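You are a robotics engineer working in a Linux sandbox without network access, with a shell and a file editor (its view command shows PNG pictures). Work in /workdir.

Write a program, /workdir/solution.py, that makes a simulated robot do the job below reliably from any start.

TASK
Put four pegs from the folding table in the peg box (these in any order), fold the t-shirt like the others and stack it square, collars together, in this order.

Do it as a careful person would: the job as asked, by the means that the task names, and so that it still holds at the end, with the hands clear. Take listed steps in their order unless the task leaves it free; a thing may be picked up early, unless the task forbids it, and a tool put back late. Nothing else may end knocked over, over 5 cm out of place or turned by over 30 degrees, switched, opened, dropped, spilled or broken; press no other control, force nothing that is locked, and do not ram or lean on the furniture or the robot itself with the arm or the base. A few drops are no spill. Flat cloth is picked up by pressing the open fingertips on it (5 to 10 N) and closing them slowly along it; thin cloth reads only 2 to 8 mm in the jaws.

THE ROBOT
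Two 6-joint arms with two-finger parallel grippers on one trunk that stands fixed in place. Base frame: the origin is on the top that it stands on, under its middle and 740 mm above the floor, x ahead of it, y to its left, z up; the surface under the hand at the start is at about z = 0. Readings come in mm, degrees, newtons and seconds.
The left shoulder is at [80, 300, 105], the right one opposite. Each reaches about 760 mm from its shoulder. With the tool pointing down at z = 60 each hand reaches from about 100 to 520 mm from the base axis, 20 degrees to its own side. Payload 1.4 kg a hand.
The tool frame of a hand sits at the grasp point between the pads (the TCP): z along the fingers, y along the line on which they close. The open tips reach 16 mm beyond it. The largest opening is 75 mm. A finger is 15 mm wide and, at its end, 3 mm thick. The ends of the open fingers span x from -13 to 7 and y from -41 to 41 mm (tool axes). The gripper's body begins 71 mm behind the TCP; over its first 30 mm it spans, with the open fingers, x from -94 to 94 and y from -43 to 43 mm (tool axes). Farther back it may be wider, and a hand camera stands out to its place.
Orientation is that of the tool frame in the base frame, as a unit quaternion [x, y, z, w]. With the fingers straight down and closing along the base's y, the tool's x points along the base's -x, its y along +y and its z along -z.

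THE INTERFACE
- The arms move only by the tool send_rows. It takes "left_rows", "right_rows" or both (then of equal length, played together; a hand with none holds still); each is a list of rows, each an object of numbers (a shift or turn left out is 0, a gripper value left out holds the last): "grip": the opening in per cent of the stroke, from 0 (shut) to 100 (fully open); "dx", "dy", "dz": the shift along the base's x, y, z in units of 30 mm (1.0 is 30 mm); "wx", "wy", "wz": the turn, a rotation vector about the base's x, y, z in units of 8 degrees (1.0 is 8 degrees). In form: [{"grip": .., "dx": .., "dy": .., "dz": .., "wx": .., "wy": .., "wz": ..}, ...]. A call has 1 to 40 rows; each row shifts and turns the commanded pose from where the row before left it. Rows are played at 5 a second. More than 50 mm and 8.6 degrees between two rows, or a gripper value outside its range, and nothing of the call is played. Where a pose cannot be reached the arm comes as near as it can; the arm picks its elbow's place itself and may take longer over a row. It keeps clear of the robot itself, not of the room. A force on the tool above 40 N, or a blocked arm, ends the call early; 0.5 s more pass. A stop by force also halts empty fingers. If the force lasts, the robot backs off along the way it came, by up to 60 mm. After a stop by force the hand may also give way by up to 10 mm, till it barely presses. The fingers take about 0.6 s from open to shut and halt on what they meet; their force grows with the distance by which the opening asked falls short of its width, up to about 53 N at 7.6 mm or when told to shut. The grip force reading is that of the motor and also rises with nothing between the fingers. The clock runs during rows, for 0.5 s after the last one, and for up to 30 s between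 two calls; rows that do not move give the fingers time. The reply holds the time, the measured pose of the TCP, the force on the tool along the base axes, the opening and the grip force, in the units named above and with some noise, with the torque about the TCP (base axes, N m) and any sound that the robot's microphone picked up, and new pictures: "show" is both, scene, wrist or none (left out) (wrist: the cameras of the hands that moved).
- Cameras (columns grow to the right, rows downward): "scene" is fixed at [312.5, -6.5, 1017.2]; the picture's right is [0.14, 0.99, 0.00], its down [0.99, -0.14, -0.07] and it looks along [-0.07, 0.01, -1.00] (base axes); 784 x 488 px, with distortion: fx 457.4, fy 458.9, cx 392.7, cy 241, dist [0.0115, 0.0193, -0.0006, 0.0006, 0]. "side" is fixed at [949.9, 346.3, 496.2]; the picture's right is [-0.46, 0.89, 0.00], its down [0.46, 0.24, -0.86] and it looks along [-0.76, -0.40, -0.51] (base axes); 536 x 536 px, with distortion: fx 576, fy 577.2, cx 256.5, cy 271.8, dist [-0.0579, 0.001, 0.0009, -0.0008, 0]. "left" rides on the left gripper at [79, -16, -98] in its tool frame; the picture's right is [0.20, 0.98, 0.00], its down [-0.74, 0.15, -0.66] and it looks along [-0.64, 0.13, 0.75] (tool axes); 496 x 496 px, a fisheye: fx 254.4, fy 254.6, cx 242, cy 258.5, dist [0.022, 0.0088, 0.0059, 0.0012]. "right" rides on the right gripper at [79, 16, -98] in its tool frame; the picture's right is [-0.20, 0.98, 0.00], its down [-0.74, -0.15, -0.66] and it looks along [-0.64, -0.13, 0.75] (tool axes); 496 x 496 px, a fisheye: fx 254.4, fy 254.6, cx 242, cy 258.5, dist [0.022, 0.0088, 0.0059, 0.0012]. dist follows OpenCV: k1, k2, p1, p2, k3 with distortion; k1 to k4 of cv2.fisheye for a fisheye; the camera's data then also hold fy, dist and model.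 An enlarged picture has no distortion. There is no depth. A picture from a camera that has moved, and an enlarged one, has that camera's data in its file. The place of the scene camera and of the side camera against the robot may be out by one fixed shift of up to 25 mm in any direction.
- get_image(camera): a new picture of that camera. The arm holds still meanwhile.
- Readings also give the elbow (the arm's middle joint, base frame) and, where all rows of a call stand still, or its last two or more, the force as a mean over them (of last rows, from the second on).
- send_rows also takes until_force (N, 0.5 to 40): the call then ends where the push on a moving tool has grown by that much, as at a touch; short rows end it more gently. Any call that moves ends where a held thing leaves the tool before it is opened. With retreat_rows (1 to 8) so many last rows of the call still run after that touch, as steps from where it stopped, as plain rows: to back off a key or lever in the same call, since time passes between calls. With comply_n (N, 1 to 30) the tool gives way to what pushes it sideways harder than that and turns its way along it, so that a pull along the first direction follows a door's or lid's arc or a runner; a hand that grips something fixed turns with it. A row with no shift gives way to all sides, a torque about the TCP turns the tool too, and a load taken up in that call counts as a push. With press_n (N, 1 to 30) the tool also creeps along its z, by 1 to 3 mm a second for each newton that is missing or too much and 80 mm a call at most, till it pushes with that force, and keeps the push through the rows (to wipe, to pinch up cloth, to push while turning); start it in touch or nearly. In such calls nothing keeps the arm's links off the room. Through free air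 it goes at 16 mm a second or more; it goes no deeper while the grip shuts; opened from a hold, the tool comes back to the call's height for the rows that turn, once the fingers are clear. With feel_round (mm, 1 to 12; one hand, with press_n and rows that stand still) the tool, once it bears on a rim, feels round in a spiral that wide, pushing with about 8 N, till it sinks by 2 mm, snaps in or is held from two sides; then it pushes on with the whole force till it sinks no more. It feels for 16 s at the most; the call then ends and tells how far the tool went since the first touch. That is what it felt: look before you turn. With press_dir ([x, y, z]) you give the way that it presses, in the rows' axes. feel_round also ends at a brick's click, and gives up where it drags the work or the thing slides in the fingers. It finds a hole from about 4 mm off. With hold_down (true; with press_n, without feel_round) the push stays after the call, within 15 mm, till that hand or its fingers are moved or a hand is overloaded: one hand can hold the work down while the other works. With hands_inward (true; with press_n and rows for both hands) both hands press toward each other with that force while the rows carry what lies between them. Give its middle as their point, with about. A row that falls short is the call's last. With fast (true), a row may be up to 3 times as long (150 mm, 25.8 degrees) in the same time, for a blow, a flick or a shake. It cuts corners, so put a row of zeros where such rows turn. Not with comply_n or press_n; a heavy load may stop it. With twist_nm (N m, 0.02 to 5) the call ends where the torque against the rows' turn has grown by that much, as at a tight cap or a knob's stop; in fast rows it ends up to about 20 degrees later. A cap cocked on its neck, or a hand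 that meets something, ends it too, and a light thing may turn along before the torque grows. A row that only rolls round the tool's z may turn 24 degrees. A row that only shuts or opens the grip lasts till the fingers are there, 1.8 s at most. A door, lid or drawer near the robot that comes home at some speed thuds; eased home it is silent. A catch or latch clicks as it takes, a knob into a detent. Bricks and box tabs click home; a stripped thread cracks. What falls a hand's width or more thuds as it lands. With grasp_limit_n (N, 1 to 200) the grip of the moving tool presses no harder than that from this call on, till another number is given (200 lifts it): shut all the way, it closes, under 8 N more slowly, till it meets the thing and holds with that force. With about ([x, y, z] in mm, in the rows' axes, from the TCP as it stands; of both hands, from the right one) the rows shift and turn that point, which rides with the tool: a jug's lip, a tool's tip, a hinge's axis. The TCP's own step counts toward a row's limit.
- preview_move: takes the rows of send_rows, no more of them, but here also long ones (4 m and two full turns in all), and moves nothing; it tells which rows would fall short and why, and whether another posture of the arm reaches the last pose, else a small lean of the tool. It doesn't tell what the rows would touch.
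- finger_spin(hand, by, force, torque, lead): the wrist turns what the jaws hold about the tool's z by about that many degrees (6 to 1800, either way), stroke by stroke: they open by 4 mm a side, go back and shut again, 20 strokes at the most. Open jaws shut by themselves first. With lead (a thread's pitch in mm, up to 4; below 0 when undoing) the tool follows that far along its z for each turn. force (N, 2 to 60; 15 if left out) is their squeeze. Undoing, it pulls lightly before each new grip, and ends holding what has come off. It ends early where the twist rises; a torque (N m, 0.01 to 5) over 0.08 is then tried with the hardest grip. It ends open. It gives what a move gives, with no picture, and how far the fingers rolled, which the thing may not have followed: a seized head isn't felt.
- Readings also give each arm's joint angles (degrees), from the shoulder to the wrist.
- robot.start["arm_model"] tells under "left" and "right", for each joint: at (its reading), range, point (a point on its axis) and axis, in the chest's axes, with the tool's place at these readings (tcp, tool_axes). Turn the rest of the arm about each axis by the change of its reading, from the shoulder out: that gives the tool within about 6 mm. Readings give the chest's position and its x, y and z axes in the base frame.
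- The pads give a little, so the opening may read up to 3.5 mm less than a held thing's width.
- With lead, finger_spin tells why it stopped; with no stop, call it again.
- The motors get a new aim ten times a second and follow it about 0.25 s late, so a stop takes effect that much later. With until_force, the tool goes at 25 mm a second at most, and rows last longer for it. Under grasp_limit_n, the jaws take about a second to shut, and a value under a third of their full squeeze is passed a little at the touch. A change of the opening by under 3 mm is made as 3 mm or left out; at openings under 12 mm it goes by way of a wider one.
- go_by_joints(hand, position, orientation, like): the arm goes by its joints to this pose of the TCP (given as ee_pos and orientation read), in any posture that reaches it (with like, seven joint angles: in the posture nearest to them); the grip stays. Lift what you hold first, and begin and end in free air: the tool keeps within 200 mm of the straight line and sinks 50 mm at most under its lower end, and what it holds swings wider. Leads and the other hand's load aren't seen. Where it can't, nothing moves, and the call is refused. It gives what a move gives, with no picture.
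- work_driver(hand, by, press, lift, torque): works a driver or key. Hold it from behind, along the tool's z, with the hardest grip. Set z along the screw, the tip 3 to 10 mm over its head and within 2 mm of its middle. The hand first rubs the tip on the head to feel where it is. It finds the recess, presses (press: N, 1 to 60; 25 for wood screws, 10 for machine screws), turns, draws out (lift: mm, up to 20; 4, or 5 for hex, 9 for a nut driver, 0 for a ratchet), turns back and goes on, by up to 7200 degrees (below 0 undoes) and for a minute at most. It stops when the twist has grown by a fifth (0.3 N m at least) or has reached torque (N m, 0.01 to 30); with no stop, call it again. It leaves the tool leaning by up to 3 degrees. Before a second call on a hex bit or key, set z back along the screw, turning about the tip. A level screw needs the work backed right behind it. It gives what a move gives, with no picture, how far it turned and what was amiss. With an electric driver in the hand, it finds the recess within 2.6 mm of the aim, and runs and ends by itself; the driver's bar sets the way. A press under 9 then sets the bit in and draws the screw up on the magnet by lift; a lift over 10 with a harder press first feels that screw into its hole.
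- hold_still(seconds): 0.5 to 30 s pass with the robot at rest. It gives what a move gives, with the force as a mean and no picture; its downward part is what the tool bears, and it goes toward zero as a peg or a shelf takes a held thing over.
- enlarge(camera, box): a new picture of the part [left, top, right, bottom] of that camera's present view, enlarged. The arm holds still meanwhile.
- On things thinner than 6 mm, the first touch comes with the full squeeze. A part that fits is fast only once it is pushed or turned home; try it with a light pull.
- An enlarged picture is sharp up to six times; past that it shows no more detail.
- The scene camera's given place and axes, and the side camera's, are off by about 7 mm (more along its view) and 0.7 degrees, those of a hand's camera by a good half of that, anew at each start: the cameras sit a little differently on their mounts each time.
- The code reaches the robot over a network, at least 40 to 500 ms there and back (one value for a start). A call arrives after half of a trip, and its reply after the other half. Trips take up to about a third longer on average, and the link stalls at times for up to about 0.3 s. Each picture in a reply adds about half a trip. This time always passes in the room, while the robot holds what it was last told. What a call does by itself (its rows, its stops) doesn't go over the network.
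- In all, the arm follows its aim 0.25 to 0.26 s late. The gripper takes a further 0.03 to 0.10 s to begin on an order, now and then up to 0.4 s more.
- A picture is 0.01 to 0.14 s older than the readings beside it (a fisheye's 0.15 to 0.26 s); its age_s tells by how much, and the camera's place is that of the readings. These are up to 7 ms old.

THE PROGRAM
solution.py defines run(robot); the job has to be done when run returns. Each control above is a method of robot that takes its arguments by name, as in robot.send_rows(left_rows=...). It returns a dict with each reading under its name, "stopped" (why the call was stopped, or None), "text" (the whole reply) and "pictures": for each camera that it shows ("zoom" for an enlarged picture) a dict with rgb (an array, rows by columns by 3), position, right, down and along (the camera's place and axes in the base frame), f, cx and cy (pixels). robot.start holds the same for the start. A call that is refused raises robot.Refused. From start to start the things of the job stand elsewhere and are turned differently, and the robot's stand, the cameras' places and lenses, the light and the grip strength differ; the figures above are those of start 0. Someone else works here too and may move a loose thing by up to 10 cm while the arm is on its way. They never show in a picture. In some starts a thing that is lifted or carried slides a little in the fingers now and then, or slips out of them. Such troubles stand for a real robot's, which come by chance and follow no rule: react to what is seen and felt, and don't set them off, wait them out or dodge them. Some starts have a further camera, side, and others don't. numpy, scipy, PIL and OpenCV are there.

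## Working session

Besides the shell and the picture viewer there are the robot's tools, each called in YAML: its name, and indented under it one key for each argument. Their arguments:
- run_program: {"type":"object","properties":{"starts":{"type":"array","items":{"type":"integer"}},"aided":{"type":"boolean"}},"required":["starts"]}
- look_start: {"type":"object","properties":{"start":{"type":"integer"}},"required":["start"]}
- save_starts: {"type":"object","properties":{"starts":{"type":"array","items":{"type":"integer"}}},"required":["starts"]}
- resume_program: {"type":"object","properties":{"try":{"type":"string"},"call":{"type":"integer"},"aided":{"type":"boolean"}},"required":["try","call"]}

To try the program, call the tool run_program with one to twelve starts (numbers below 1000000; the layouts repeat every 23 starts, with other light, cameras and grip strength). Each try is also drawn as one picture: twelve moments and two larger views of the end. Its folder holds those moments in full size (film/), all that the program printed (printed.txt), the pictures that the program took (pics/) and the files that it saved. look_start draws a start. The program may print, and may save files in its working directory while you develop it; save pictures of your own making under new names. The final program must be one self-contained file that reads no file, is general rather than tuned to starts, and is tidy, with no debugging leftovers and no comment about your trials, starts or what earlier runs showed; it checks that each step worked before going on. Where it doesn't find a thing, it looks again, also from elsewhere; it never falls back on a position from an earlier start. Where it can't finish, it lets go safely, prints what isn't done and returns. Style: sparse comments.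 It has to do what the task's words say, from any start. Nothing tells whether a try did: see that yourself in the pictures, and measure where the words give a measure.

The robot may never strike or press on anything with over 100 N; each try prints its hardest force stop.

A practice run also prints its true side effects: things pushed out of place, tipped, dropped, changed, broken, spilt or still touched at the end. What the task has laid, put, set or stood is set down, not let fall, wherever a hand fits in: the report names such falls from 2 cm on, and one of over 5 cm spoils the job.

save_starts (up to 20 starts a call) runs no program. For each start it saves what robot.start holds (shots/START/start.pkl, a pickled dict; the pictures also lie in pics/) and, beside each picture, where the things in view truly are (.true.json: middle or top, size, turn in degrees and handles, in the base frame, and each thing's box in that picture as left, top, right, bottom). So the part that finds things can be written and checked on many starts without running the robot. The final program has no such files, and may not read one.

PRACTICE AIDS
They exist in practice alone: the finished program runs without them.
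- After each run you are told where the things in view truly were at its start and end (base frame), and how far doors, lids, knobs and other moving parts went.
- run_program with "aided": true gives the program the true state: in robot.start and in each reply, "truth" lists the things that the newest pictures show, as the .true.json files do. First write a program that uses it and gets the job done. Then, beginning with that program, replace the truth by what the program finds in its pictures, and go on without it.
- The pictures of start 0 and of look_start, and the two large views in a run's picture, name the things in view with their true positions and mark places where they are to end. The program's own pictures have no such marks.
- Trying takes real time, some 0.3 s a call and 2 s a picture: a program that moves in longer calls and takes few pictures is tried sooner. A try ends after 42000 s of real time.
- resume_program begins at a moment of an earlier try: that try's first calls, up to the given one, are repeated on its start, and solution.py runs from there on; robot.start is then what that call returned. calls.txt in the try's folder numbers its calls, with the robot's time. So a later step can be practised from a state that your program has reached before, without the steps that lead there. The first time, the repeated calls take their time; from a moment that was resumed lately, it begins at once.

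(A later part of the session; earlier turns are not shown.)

View /workdir/tmp/a.png

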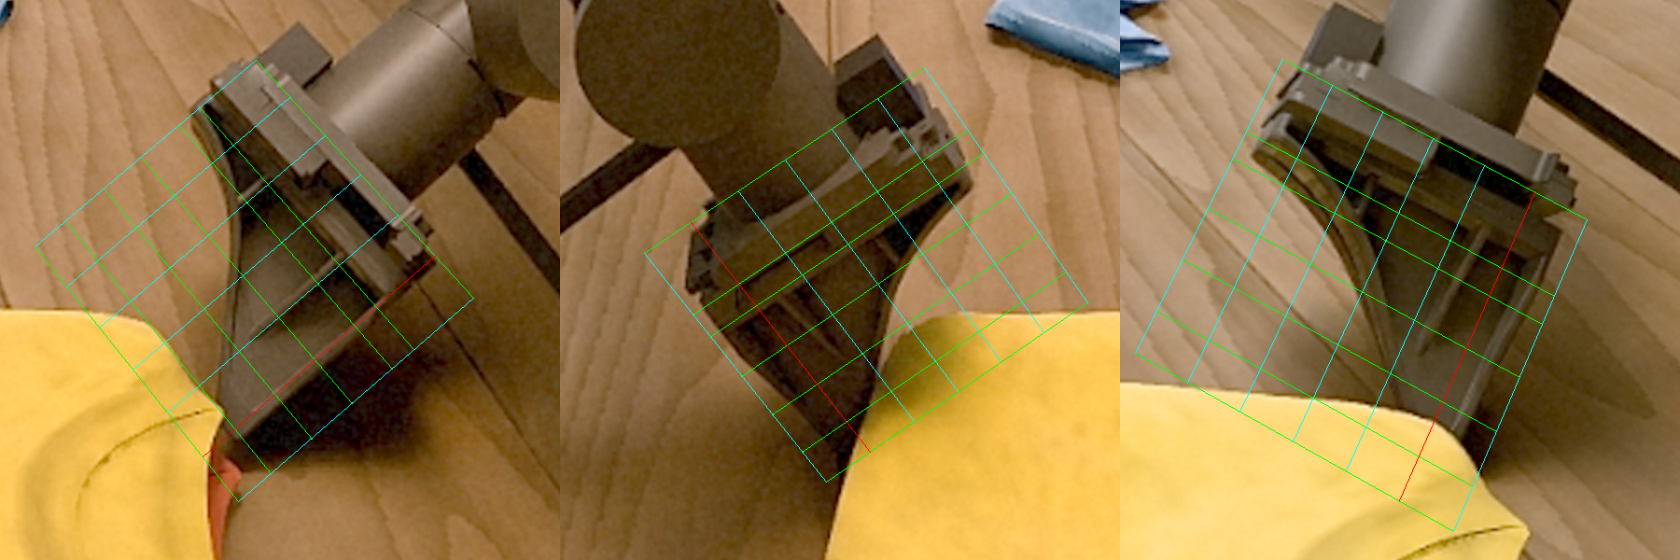

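```bash
cd /workdir; wc -l src/*.py; cat src/a_kin.py src/b_rig.py
```

```text
   243 src/a_kin.py
   182 src/b_rig.py
   208 src/c_view.py
   143 src/d_things.py
    35 src/devlog.py
   300 src/e_pegs.py
    14 src/exp5.py
    51 src/exp6.py
    62 src/exp7.py
    59 src/exp8.py
    40 src/exp9.py
    98 src/f_shirt.py
   288 src/g_cloth.py
    93 src/h_fold.py
   177 src/i_pile.py
   105 src/j_stack.py
  2098 total
"""Puts the pegs in their box, then spreads, folds and stacks the t-shirt."""
import itertools
import math

import cv2
import numpy as np
from scipy import ndimage, optimize
from scipy.spatial.transform import Rotation as Rot

HANDS = ('left', 'right')
SIDE = {'left': 1.0, 'right': -1.0}
OTHER = {'left': 'right', 'right': 'left'}
UP = np.array([0.0, 0.0, 1.0])


class Failed(Exception):
    """A step that could not be completed."""


def unit(v):
    v = np.asarray(v, float)
    return v / max(np.linalg.norm(v), 1e-9)


def dist(a, b):
    return float(np.linalg.norm(np.asarray(a, float) - np.asarray(b, float)))


def at(p, z):
    return np.array([p[0], p[1], z], float)


def heading(v):
    return math.degrees(math.atan2(v[1], v[0]))


def way(deg):
    return np.array([math.cos(math.radians(deg)), math.sin(math.radians(deg))])


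def wrap(deg, period=360.0):
    return (deg + period / 2) % period - period / 2


def rot_z(deg):
    c, s = way(deg)
    return np.array([[c, -s, 0], [s, c, 0], [0, 0, 1]])


def rot_y(deg):
    c, s = way(deg)
    return np.array([[c, 0, s], [0, 1, 0], [-s, 0, c]])


def rot_x(deg):
    c, s = way(deg)
    return np.array([[1, 0, 0], [0, c, -s], [0, s, c]])


def rotation(vector):
    return cv2.Rodrigues(np.radians(np.asarray(vector, float)))[0]


def turn_between(A, B):
    return Rot.from_matrix(B @ A.T).as_rotvec(degrees=True)


def waypoint(p, z, yaw=0.0, lean=(0.0, 0.0)):
    """[x, y, z, yaw, lean x, lean y]: the jaws close across the yaw, the fingers point along the lean."""
    return np.array([p[0], p[1], z, yaw, lean[0], lean[1]], float)


def raised(w, z):
    return waypoint(w, z, w[3], w[4:])


def moved(w, start, goal):
    """A waypoint that rides along from one pose (centre, heading) to another."""
    spin = rot_z(goal[1] - start[1])[:2, :2]
    return waypoint(goal[0] + spin @ (w[:2] - start[0]), w[2], w[3] + goal[1] - start[1], spin @ w[4:])


def attitude(w):
    toward = heading(w[4:])
    return rot_z(toward) @ rot_y(180 - math.hypot(w[4], w[5])) @ rot_z(toward - w[3])


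def tip_drop(w, opening):
    """How far the lowest point of the fingertips lies under the TCP."""
    down = -attitude(w)[2]
    return 16 * down[2] + 6 * abs(down[0]) + (opening / 2 + 2) * abs(down[1])


class Arm:
    """Kinematics of one arm, with the measured errors of its joints, its camera mount and its place."""
    UPPER, FORE, WRIST, BEND = 264.1, 252.2, 74.1, 13.76
    TOOL = np.array([44.0, 0.0, 166.2])
    LOW = np.array([-148.0, -88, 30, -88, 2, -118])
    HIGH = np.array([173.0, 118, 175, 88, 178, 118])
    GRIPPER = np.array([(-44, 0, -130), *itertools.product((-72, -44, -16), (-22, 22), [-88]), (0, 0, -45), (0, 0, -15),
                        (0, 0, 8), (85, -17, -105), (50, -10, -115)], float)
    SHELL = np.vstack([list(itertools.product((-94, -67, -40, -12, 15), (-43, 0, 43), (-71, -101))),
                       list(itertools.product((-20, 9), (-12, 12), (-25, -45))), (79, -16, -98) + 17 * np.vstack([np.eye(3), -np.eye(3)])])
    RADII = np.array([42] * 4 + [47] * 4 + [40] * 7 + [44] * 2 + [35] + [20] * 6 + [16, 14, 10, 19, 10], float)

    def __init__(self, hand):
        self.side = SIDE[hand]
        self.base = np.array([60.0, 300.0 * self.side])
        self.errors = np.zeros(18)

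    def joints(self, p, R):
        w = p - R @ self.TOOL - at(self.base, 105.0)
        az = math.atan2(w[1], w[0])
        out = np.array([math.cos(az), math.sin(az), 0.0])
        z = R[:, 2]
        pitch = (math.atan2(z @ out, z[2]) + 1) % (2 * math.pi) - 1
        swing = math.asin(max(-1.0, min(1.0, z[1] * out[0] - z[0] * out[1])))
        r = math.hypot(w[0], w[1]) - 20 - self.WRIST * math.sin(pitch)
        h = w[2] - self.WRIST * math.cos(pitch)
        c = max(-1.0, min(1.0, (r * r + h * h - self.UPPER ** 2 - self.FORE ** 2) / (2 * self.UPPER * self.FORE)))
        elbow = math.acos(c)
        q2 = math.degrees(math.atan2(r, h) - math.atan2(self.FORE * math.sin(elbow), self.UPPER + self.FORE * c))
        q3 = math.degrees(elbow) + self.BEND
        x0 = out * math.cos(pitch) - UP * math.sin(pitch)
        roll = math.atan2(-R[:, 1] @ x0, R[:, 0] @ x0)
        return np.array([-self.side * math.degrees(az), q2, q3, math.degrees(pitch) - q2 - q3,
                         90 + self.side * math.degrees(swing), -self.side * math.degrees(roll)])

    def links(self, q):
        """Upper arm, forearm and wrist link as (up, out) vectors."""
        return np.array([self.UPPER * way(q[1]), self.FORE * way(q[1] + q[2] - self.BEND), self.WRIST * way(sum(q[1:4]))])

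    def pose(self, q):
        up, out = self.links(q).sum(0)
        az = -self.side * q[0]
        R = rot_z(az) @ rot_y(sum(q[1:4])) @ rot_x(self.side * (90 - q[4])) @ rot_z(-self.side * q[5])
        return at(self.base + (20 + out) * way(az), 105 + up) + R @ self.TOOL, R

    def slack(self, q):
        """True less read joint angles: fixed offsets, and sag that grows with the lever."""
        levers = np.cumsum((self.links(q)[:, 1] * (1, 1, 1.8))[::-1])[::-1]
        slack = self.errors[:6].copy()
        slack[1:4] += self.errors[6:9] * (levers - (300, 150, 60)) / 300
        return slack

    def true_pose(self, p, R):
        q = self.joints(p, R)
        nominal, true = self.pose(q), self.pose(q + self.slack(q))
        return p + true[0] - nominal[0] + self.errors[15:], true[1] @ nominal[1].T @ R

    def order(self, w):
        """The pose to command so that the tool truly comes to a waypoint."""
        q = self.joints(w[:3] - self.errors[15:], attitude(w))
        return self.pose(q - self.slack(q - self.slack(q)))

    def margin(self, w):
        q = self.joints(w[:3] - self.errors[15:], attitude(w))
        if q[2] < self.BEND + 1:
            return -99.0
        q = q - self.slack(q)
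        return min((q - self.LOW).min(), (self.HIGH - q).min())

    def spheres(self, w):
        """Centres of the balls of RADII that stand for the arm at a waypoint."""
        p, R = self.order(w)
        q = self.joints(p, R)
        elbow, wrist, head = np.cumsum(self.links(q), 0)
        knee, motor = elbow + 60 * way(q[1] + q[2] - 90), way(sum(q[1:4]) - 90)
        up, out = np.array([*np.linspace((0, 0), elbow, 6)[1:5], elbow, elbow, knee, knee, *np.linspace(knee, wrist, 7)[1:],
                            head, head + 30 * motor, head + 58 * motor]).T
        aside = np.r_[[0] * 4, [-22, 22] * 2, [0] * 9]
        arm = np.c_[self.base + np.c_[20 + out, aside] @ rot_z(self.side * q[0])[:2, :2], 105 + up]
        return np.vstack([arm, p + self.GRIPPER * (1, self.side, 1) @ R.T])

    def shell(self, w):
        """Points on the gripper's body and camera."""
        return w[:3] + self.SHELL * (1, self.side, 1) @ attitude(w).T

    def sweep(self, path):
        """The arm's spheres at the waypoints of a path and between them."""
        path = np.atleast_2d(path)
        halves = np.repeat(path, 2, 0)
        return np.array([self.spheres(self.within(w)) for w in (halves[1:] + halves[:-1]) / 2])

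    def room(self, spheres):
        """How far the arm stays off the trunk and off its own foot."""
        def off(place, top):
            return np.hypot(np.linalg.norm(spheres[..., :2] - place, axis=-1), np.maximum(spheres[..., 2] - top, 0)) - self.RADII

        return min(off(0, 900).min() - 20, off(0, 60).min() - 56, off(self.base, 120)[..., -len(self.GRIPPER):].min() - 75)

    def radial(self, p):
        return heading(p[:2] - self.base)

    def span(self, p):
        return dist(p[:2], self.base)

    def fitted(self, w, room=3.0):
        """The waypoint, leaned outward as far as the arm needs; None if out of reach."""
        out = np.r_[0, 0, 0, 0, unit(w[:2] - self.base)]
        for extra in range(0, 130, 3):
            if self.margin(w + extra * out) > room:
                return w + extra * out
        return None

    def within(self, w, room=3.0):
        """The nearest waypoint that the arm can take."""
        w = np.array(w, float)
        for _ in range(25):
            fit = self.fitted(w, room)
            if fit is not None:
                return fit
            w[:3] += 15 * unit(at(self.base + 380 * unit(w[:2] - self.base), 200) - w[:3])
            w[3] += np.clip(self.radial(w) - w[3], -4, 4)
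        return w

    def yaws(self, p, closing):
        """The yaws within the wrist's range with which the jaws close along a heading."""
        az = self.radial(p)
        roll = wrap(closing + 90 - az, 180)
        return [az + r for r in (roll, roll - math.copysign(180, roll)) if abs(r) < 112]

    def describe(self, p, R):
        lean = math.degrees(math.acos(max(-1.0, min(1.0, -R[2, 2])))) * unit(R[:2, 2])
        flat = attitude(waypoint(p, 0, 0, lean)).T @ R
        az = self.radial(p)
        return waypoint(p, p[2], az + wrap(-heading(flat[:, 0]) - az), lean)

    def route(self, start, end, height):
        """Up, round the arm's own base and over to above the end."""
        start, end = raised(start, max(start[2], height)), raised(end, max(end[2], height))
        path = []
        for t in np.linspace(0, 1, 5):
            w = start + t * (end - start)
            az = self.radial(start) + t * (self.radial(end) - self.radial(start))
            w[:2] = self.base + (self.span(start) + t * (self.span(end) - self.span(start))) * way(az)
            path.append(w)
        return path


def gaps_between(one, other):
    """The distance between both arms at each moment for which their spheres are given."""
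    return (np.linalg.norm(one[..., None, :] - other[..., None, :, :], axis=-1) - Arm.RADII - Arm.RADII[:, None]).min((-1, -2))


class Rig:
    """Plays paths of true waypoints as rows and keeps track of the commanded poses."""

    def __init__(self, robot):
        self.robot = robot
        self.last = robot.start
        self.arms = {hand: Arm(hand) for hand in HANDS}
        self.aim, self.sent = {}, {}
        self.scene_error = np.zeros(6)
        self.homes = {hand: self.reading(hand) for hand in HANDS}
        for hand in HANDS:
            self.sync(hand)

    def call(self, name, **args):
        reply = getattr(self.robot, name)(**args)
        if 'left_ee_pos' in reply:
            self.last = reply
        return reply

    def reading(self, hand):
        return np.array(self.last[hand + '_ee_pos'], float), Rot.from_quat(self.last[hand + '_orientation']).as_matrix()

    def pos(self, hand):
        return self.arms[hand].true_pose(*self.reading(hand))[0]

    def width(self, hand):
        return float(self.last[hand + '_width'])

    def sync(self, hand, pose=None):
        self.sent[hand] = pose or self.reading(hand)
        self.aim[hand] = self.arms[hand].describe(*self.arms[hand].true_pose(*self.sent[hand]))

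    def here(self, hand, z=None, shift=(0.0, 0.0)):
        w = self.aim[hand]
        return waypoint(w[:2] + shift, w[2] if z is None else z, w[3], w[4:])

    def track(self, paths, speeds):
        """Cuts paths with equally many waypoints into rows; also tells the row at which each leg begins."""
        knots = {h: [self.aim[h]] + [self.arms[h].within(w) for w in np.atleast_2d(p)] for h, p in paths.items()}
        track = {h: [k[0]] for h, k in knots.items()}
        lead, begins = next(iter(paths)), []
        for i, speed in enumerate(np.broadcast_to(speeds, len(knots[lead]) - 1)):
            begins.append(len(track[lead]) - 1)
            limit = (135.0, 23.0) if speed > 230 else (47.0, 8.0)
            count = max(self.steps(k[i], k[i + 1], speed / 5, min(limit[1], max(8.0, speed / 22))) for k in knots.values())
            for j in range(1, count + 1):
                goal = {h: self.arms[h].within(k[i] + (k[i + 1] - k[i]) * j / count, 1.5) for h, k in knots.items()}
                parts = max(self.steps(track[h][-1], goal[h], *limit) for h in knots)
                for h in knots:
                    track[h] += list(np.linspace(track[h][-1], goal[h], parts + 1)[1:])
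        return {h: t[1:] for h, t in track.items()}, begins

    @staticmethod
    def steps(a, b, length, angle):
        turn = max(np.linalg.norm(turn_between(attitude(a), attitude(b))), abs(b[3] - a[3]))
        return max(1, math.ceil(max(dist(a[:3], b[:3]) / length, turn / angle)))

    def rows(self, hand, poses):
        rows = []
        for (p, R), (q, S) in zip([self.sent[hand]] + poses, poses):
            values = np.r_[(q - p) / 30, turn_between(R, S) / 8]
            rows.append(dict(zip(('dx', 'dy', 'dz', 'wx', 'wy', 'wz'), map(float, values))))
        return rows

    def move(self, paths, speed=230.0, opening=None, rest=0, **options):
        """Follows the paths; speed and opening (mm) may be given per leg. Returns whether all rows ran."""
        track, begins = self.track(paths, speed)
        orders = {row: w for row, w in zip(begins, opening if isinstance(opening, list) else [opening]) if w is not None}
        return self.play({h: t + t[-1:] * rest for h, t in track.items()}, orders, **options)

    def play(self, track, orders, **options):
        poses = {h: [self.arms[h].order(w) for w in t] for h, t in track.items()}
        rows = {h: self.rows(h, p) for h, p in poses.items()}
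        for hand, (i, opening) in itertools.product(rows, orders.items()):
            rows[hand][i]['grip'] = float(np.clip(opening / 0.75, 0, 100))
        sizes = np.array([[math.hypot(r['dx'], r['dy'], r['dz']) * 30 / 49.8, math.hypot(r['wx'], r['wy'], r['wz']) * 8 / 8.55]
                          for hand_rows in rows.values() for r in hand_rows])
        if sizes.max() > 1:
            options['fast'] = True
        for first in range(0, len(sizes) // len(rows), 40):
            reply = self.call('send_rows', **{h + '_rows': r[first:first + 40] for h, r in rows.items()}, **options)
            cut_short = bool(reply.get('stopped')) or 'approached as far' in reply.get('text', '')
            for hand in rows:
                last = min(first + 40, len(rows[hand])) - 1
                self.aim[hand], self.sent[hand] = track[hand][last], poses[hand][last]
                if cut_short:
                    self.sync(hand)
            if cut_short:
                return False
        return True

    def jaws(self, hand, opening, **options):
        return self.move({hand: self.here(hand)}, opening=opening, **options)

    def ways(self, goals, height=150.0):
        """Plans for going to the goals, the best first: high or low, the hands together or one after the other."""
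        found = []
        for heights in itertools.product((height, 85.0), repeat=len(goals)):
            paths = {h: self.arms[h].route(self.aim[h], w, z) + [w] for (h, w), z in zip(goals.items(), heights)}
            swept = {h: self.arms[h].sweep([self.aim[h]] + paths.get(h, [])) for h in HANDS}
            plans = [([paths], gaps_between(*swept.values()))]
            for one, other in itertools.permutations(goals, 2):
                gaps = np.r_[gaps_between(swept[one], swept[other][0]), gaps_between(swept[one][-1], swept[other])]
                plans.append(([{one: paths[one]}, {other: paths[other]}], gaps))
            found += [(np.sum(np.maximum(18 - gaps, 0) ** 2) + 30 * len(plan) + 20 * heights.count(85.0), plan) for plan, gaps in plans]
        return [plan for _, plan in sorted(found, key=lambda option: option[0])]

    def travel(self, goals, height=150.0, **options):
        """Goes over everything on the table to the goals."""
        for attempt in range(5):
            plans = self.ways(goals, height)
            if all(self.move(paths, speed=430, **options) for paths in plans[attempt % len(plans)]):
                return True
        return False

    def park(self, hands=HANDS):
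        goals = {h: waypoint((115, 600 * SIDE[h]), 200, 80 * SIDE[h]) for h in hands}
        goals = {h: w for h, w in goals.items() if dist(self.aim[h][:3], w[:3]) > 25}
        if goals:
            self.travel(goals, rest=1)
        for hand in goals:
            if dist(self.reading(hand)[0], self.sent[hand][0]) > 5:
                self.sync(hand)

    def can_follow(self, paths):
        """Whether the arms, coming from where they are, take these waypoints without meeting the robot."""
        track = {hand: [self.aim[hand]] for hand in paths}
        for leg in self.ways({h: path[0] for h, path in paths.items()})[0] + [paths]:
            count = len(next(iter(leg.values())))
            for hand in paths:
                track[hand] += list(leg.get(hand, track[hand][-1:] * count))
        rows = {h + '_rows': self.rows(h, [self.arms[h].order(self.arms[h].within(w)) for w in t[1:]]) for h, t in track.items()}
        try:
            return 'fall short' not in self.call('preview_move', **rows)['text']
        except self.robot.Refused:
            return False

    def scene_view(self, region=None):
        """A picture of the scene camera, enlarged to a region's corners where those are given."""
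        picture = self.robot.start['pictures']['scene']
        if region is not None:
            pixels = View(picture).moved(self.scene_error).pixels(np.c_[region, np.zeros(len(region))])
            size = np.array(picture['rgb'].shape[1::-1]) - 1
            box = np.r_[np.clip(pixels.min(0), 0, size - 80), np.clip(pixels.max(0), 80, size)]
            picture = self.call('enlarge', camera='scene', box=[int(v) for v in box])['pictures']['zoom']
        else:
            picture = self.call('get_image', camera='scene')['pictures']['scene']
        return View(picture).moved(self.scene_error)

    def wrist_view(self, hand):
        picture = self.call('get_image', camera=hand)['pictures'][hand]
        view = View(picture)
        view.hide_gripper(*self.reading(hand), self.width(hand))
        return view.on_arm(self.arms[hand], *self.reading(hand))

    def peek(self, point, radius, hands=HANDS):
        """A wrist picture of a round patch of the table, from as straight above as an arm can manage."""
        ring = np.array([at(point + radius * way(a), 20) for a in range(0, 360, 30)])
        options = []
        for hand in hands:
            arm, picture = self.arms[hand], self.robot.start['pictures'][hand]
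            p, R = self.homes[hand]
            lens = View(picture)
            lens.hide_gripper(p, R, 0)
            az = arm.radial(point)
            for back, z, roll in itertools.product(range(-120, 281, 50), (160, 230, 300), (0, 45, -45, 90, -90)):
                w = arm.fitted(waypoint(point - back * way(az), z, az + roll))
                if w is None or arm.span(point) - back < 210 or dist(w[:2], (0, 0)) < 200:
                    continue
                turn = attitude(w) @ R.T
                view = View(picture, w[:3] + turn @ (lens.place - p), turn @ lens.axes)
                u, v = np.clip(view.pixels(ring), 0, len(lens.clear) - 1).astype(int).T
                missed = np.mean((lens.clear[v, u] == 0) | (np.minimum(u, v) < 8) | (np.maximum(u, v) > len(lens.clear) - 9))
                options.append((np.sum((ring - view.place) ** 2, 1).max() / view.place[2] ** 1.5 * (1 + 12 * missed), hand, w))
        if not options:
            return None
        _, hand, w = min(options, key=lambda option: option[0])
        self.park([OTHER[hand]])
        self.travel({hand: w}, opening=0, rest=1)
        return self.wrist_view(hand)
```

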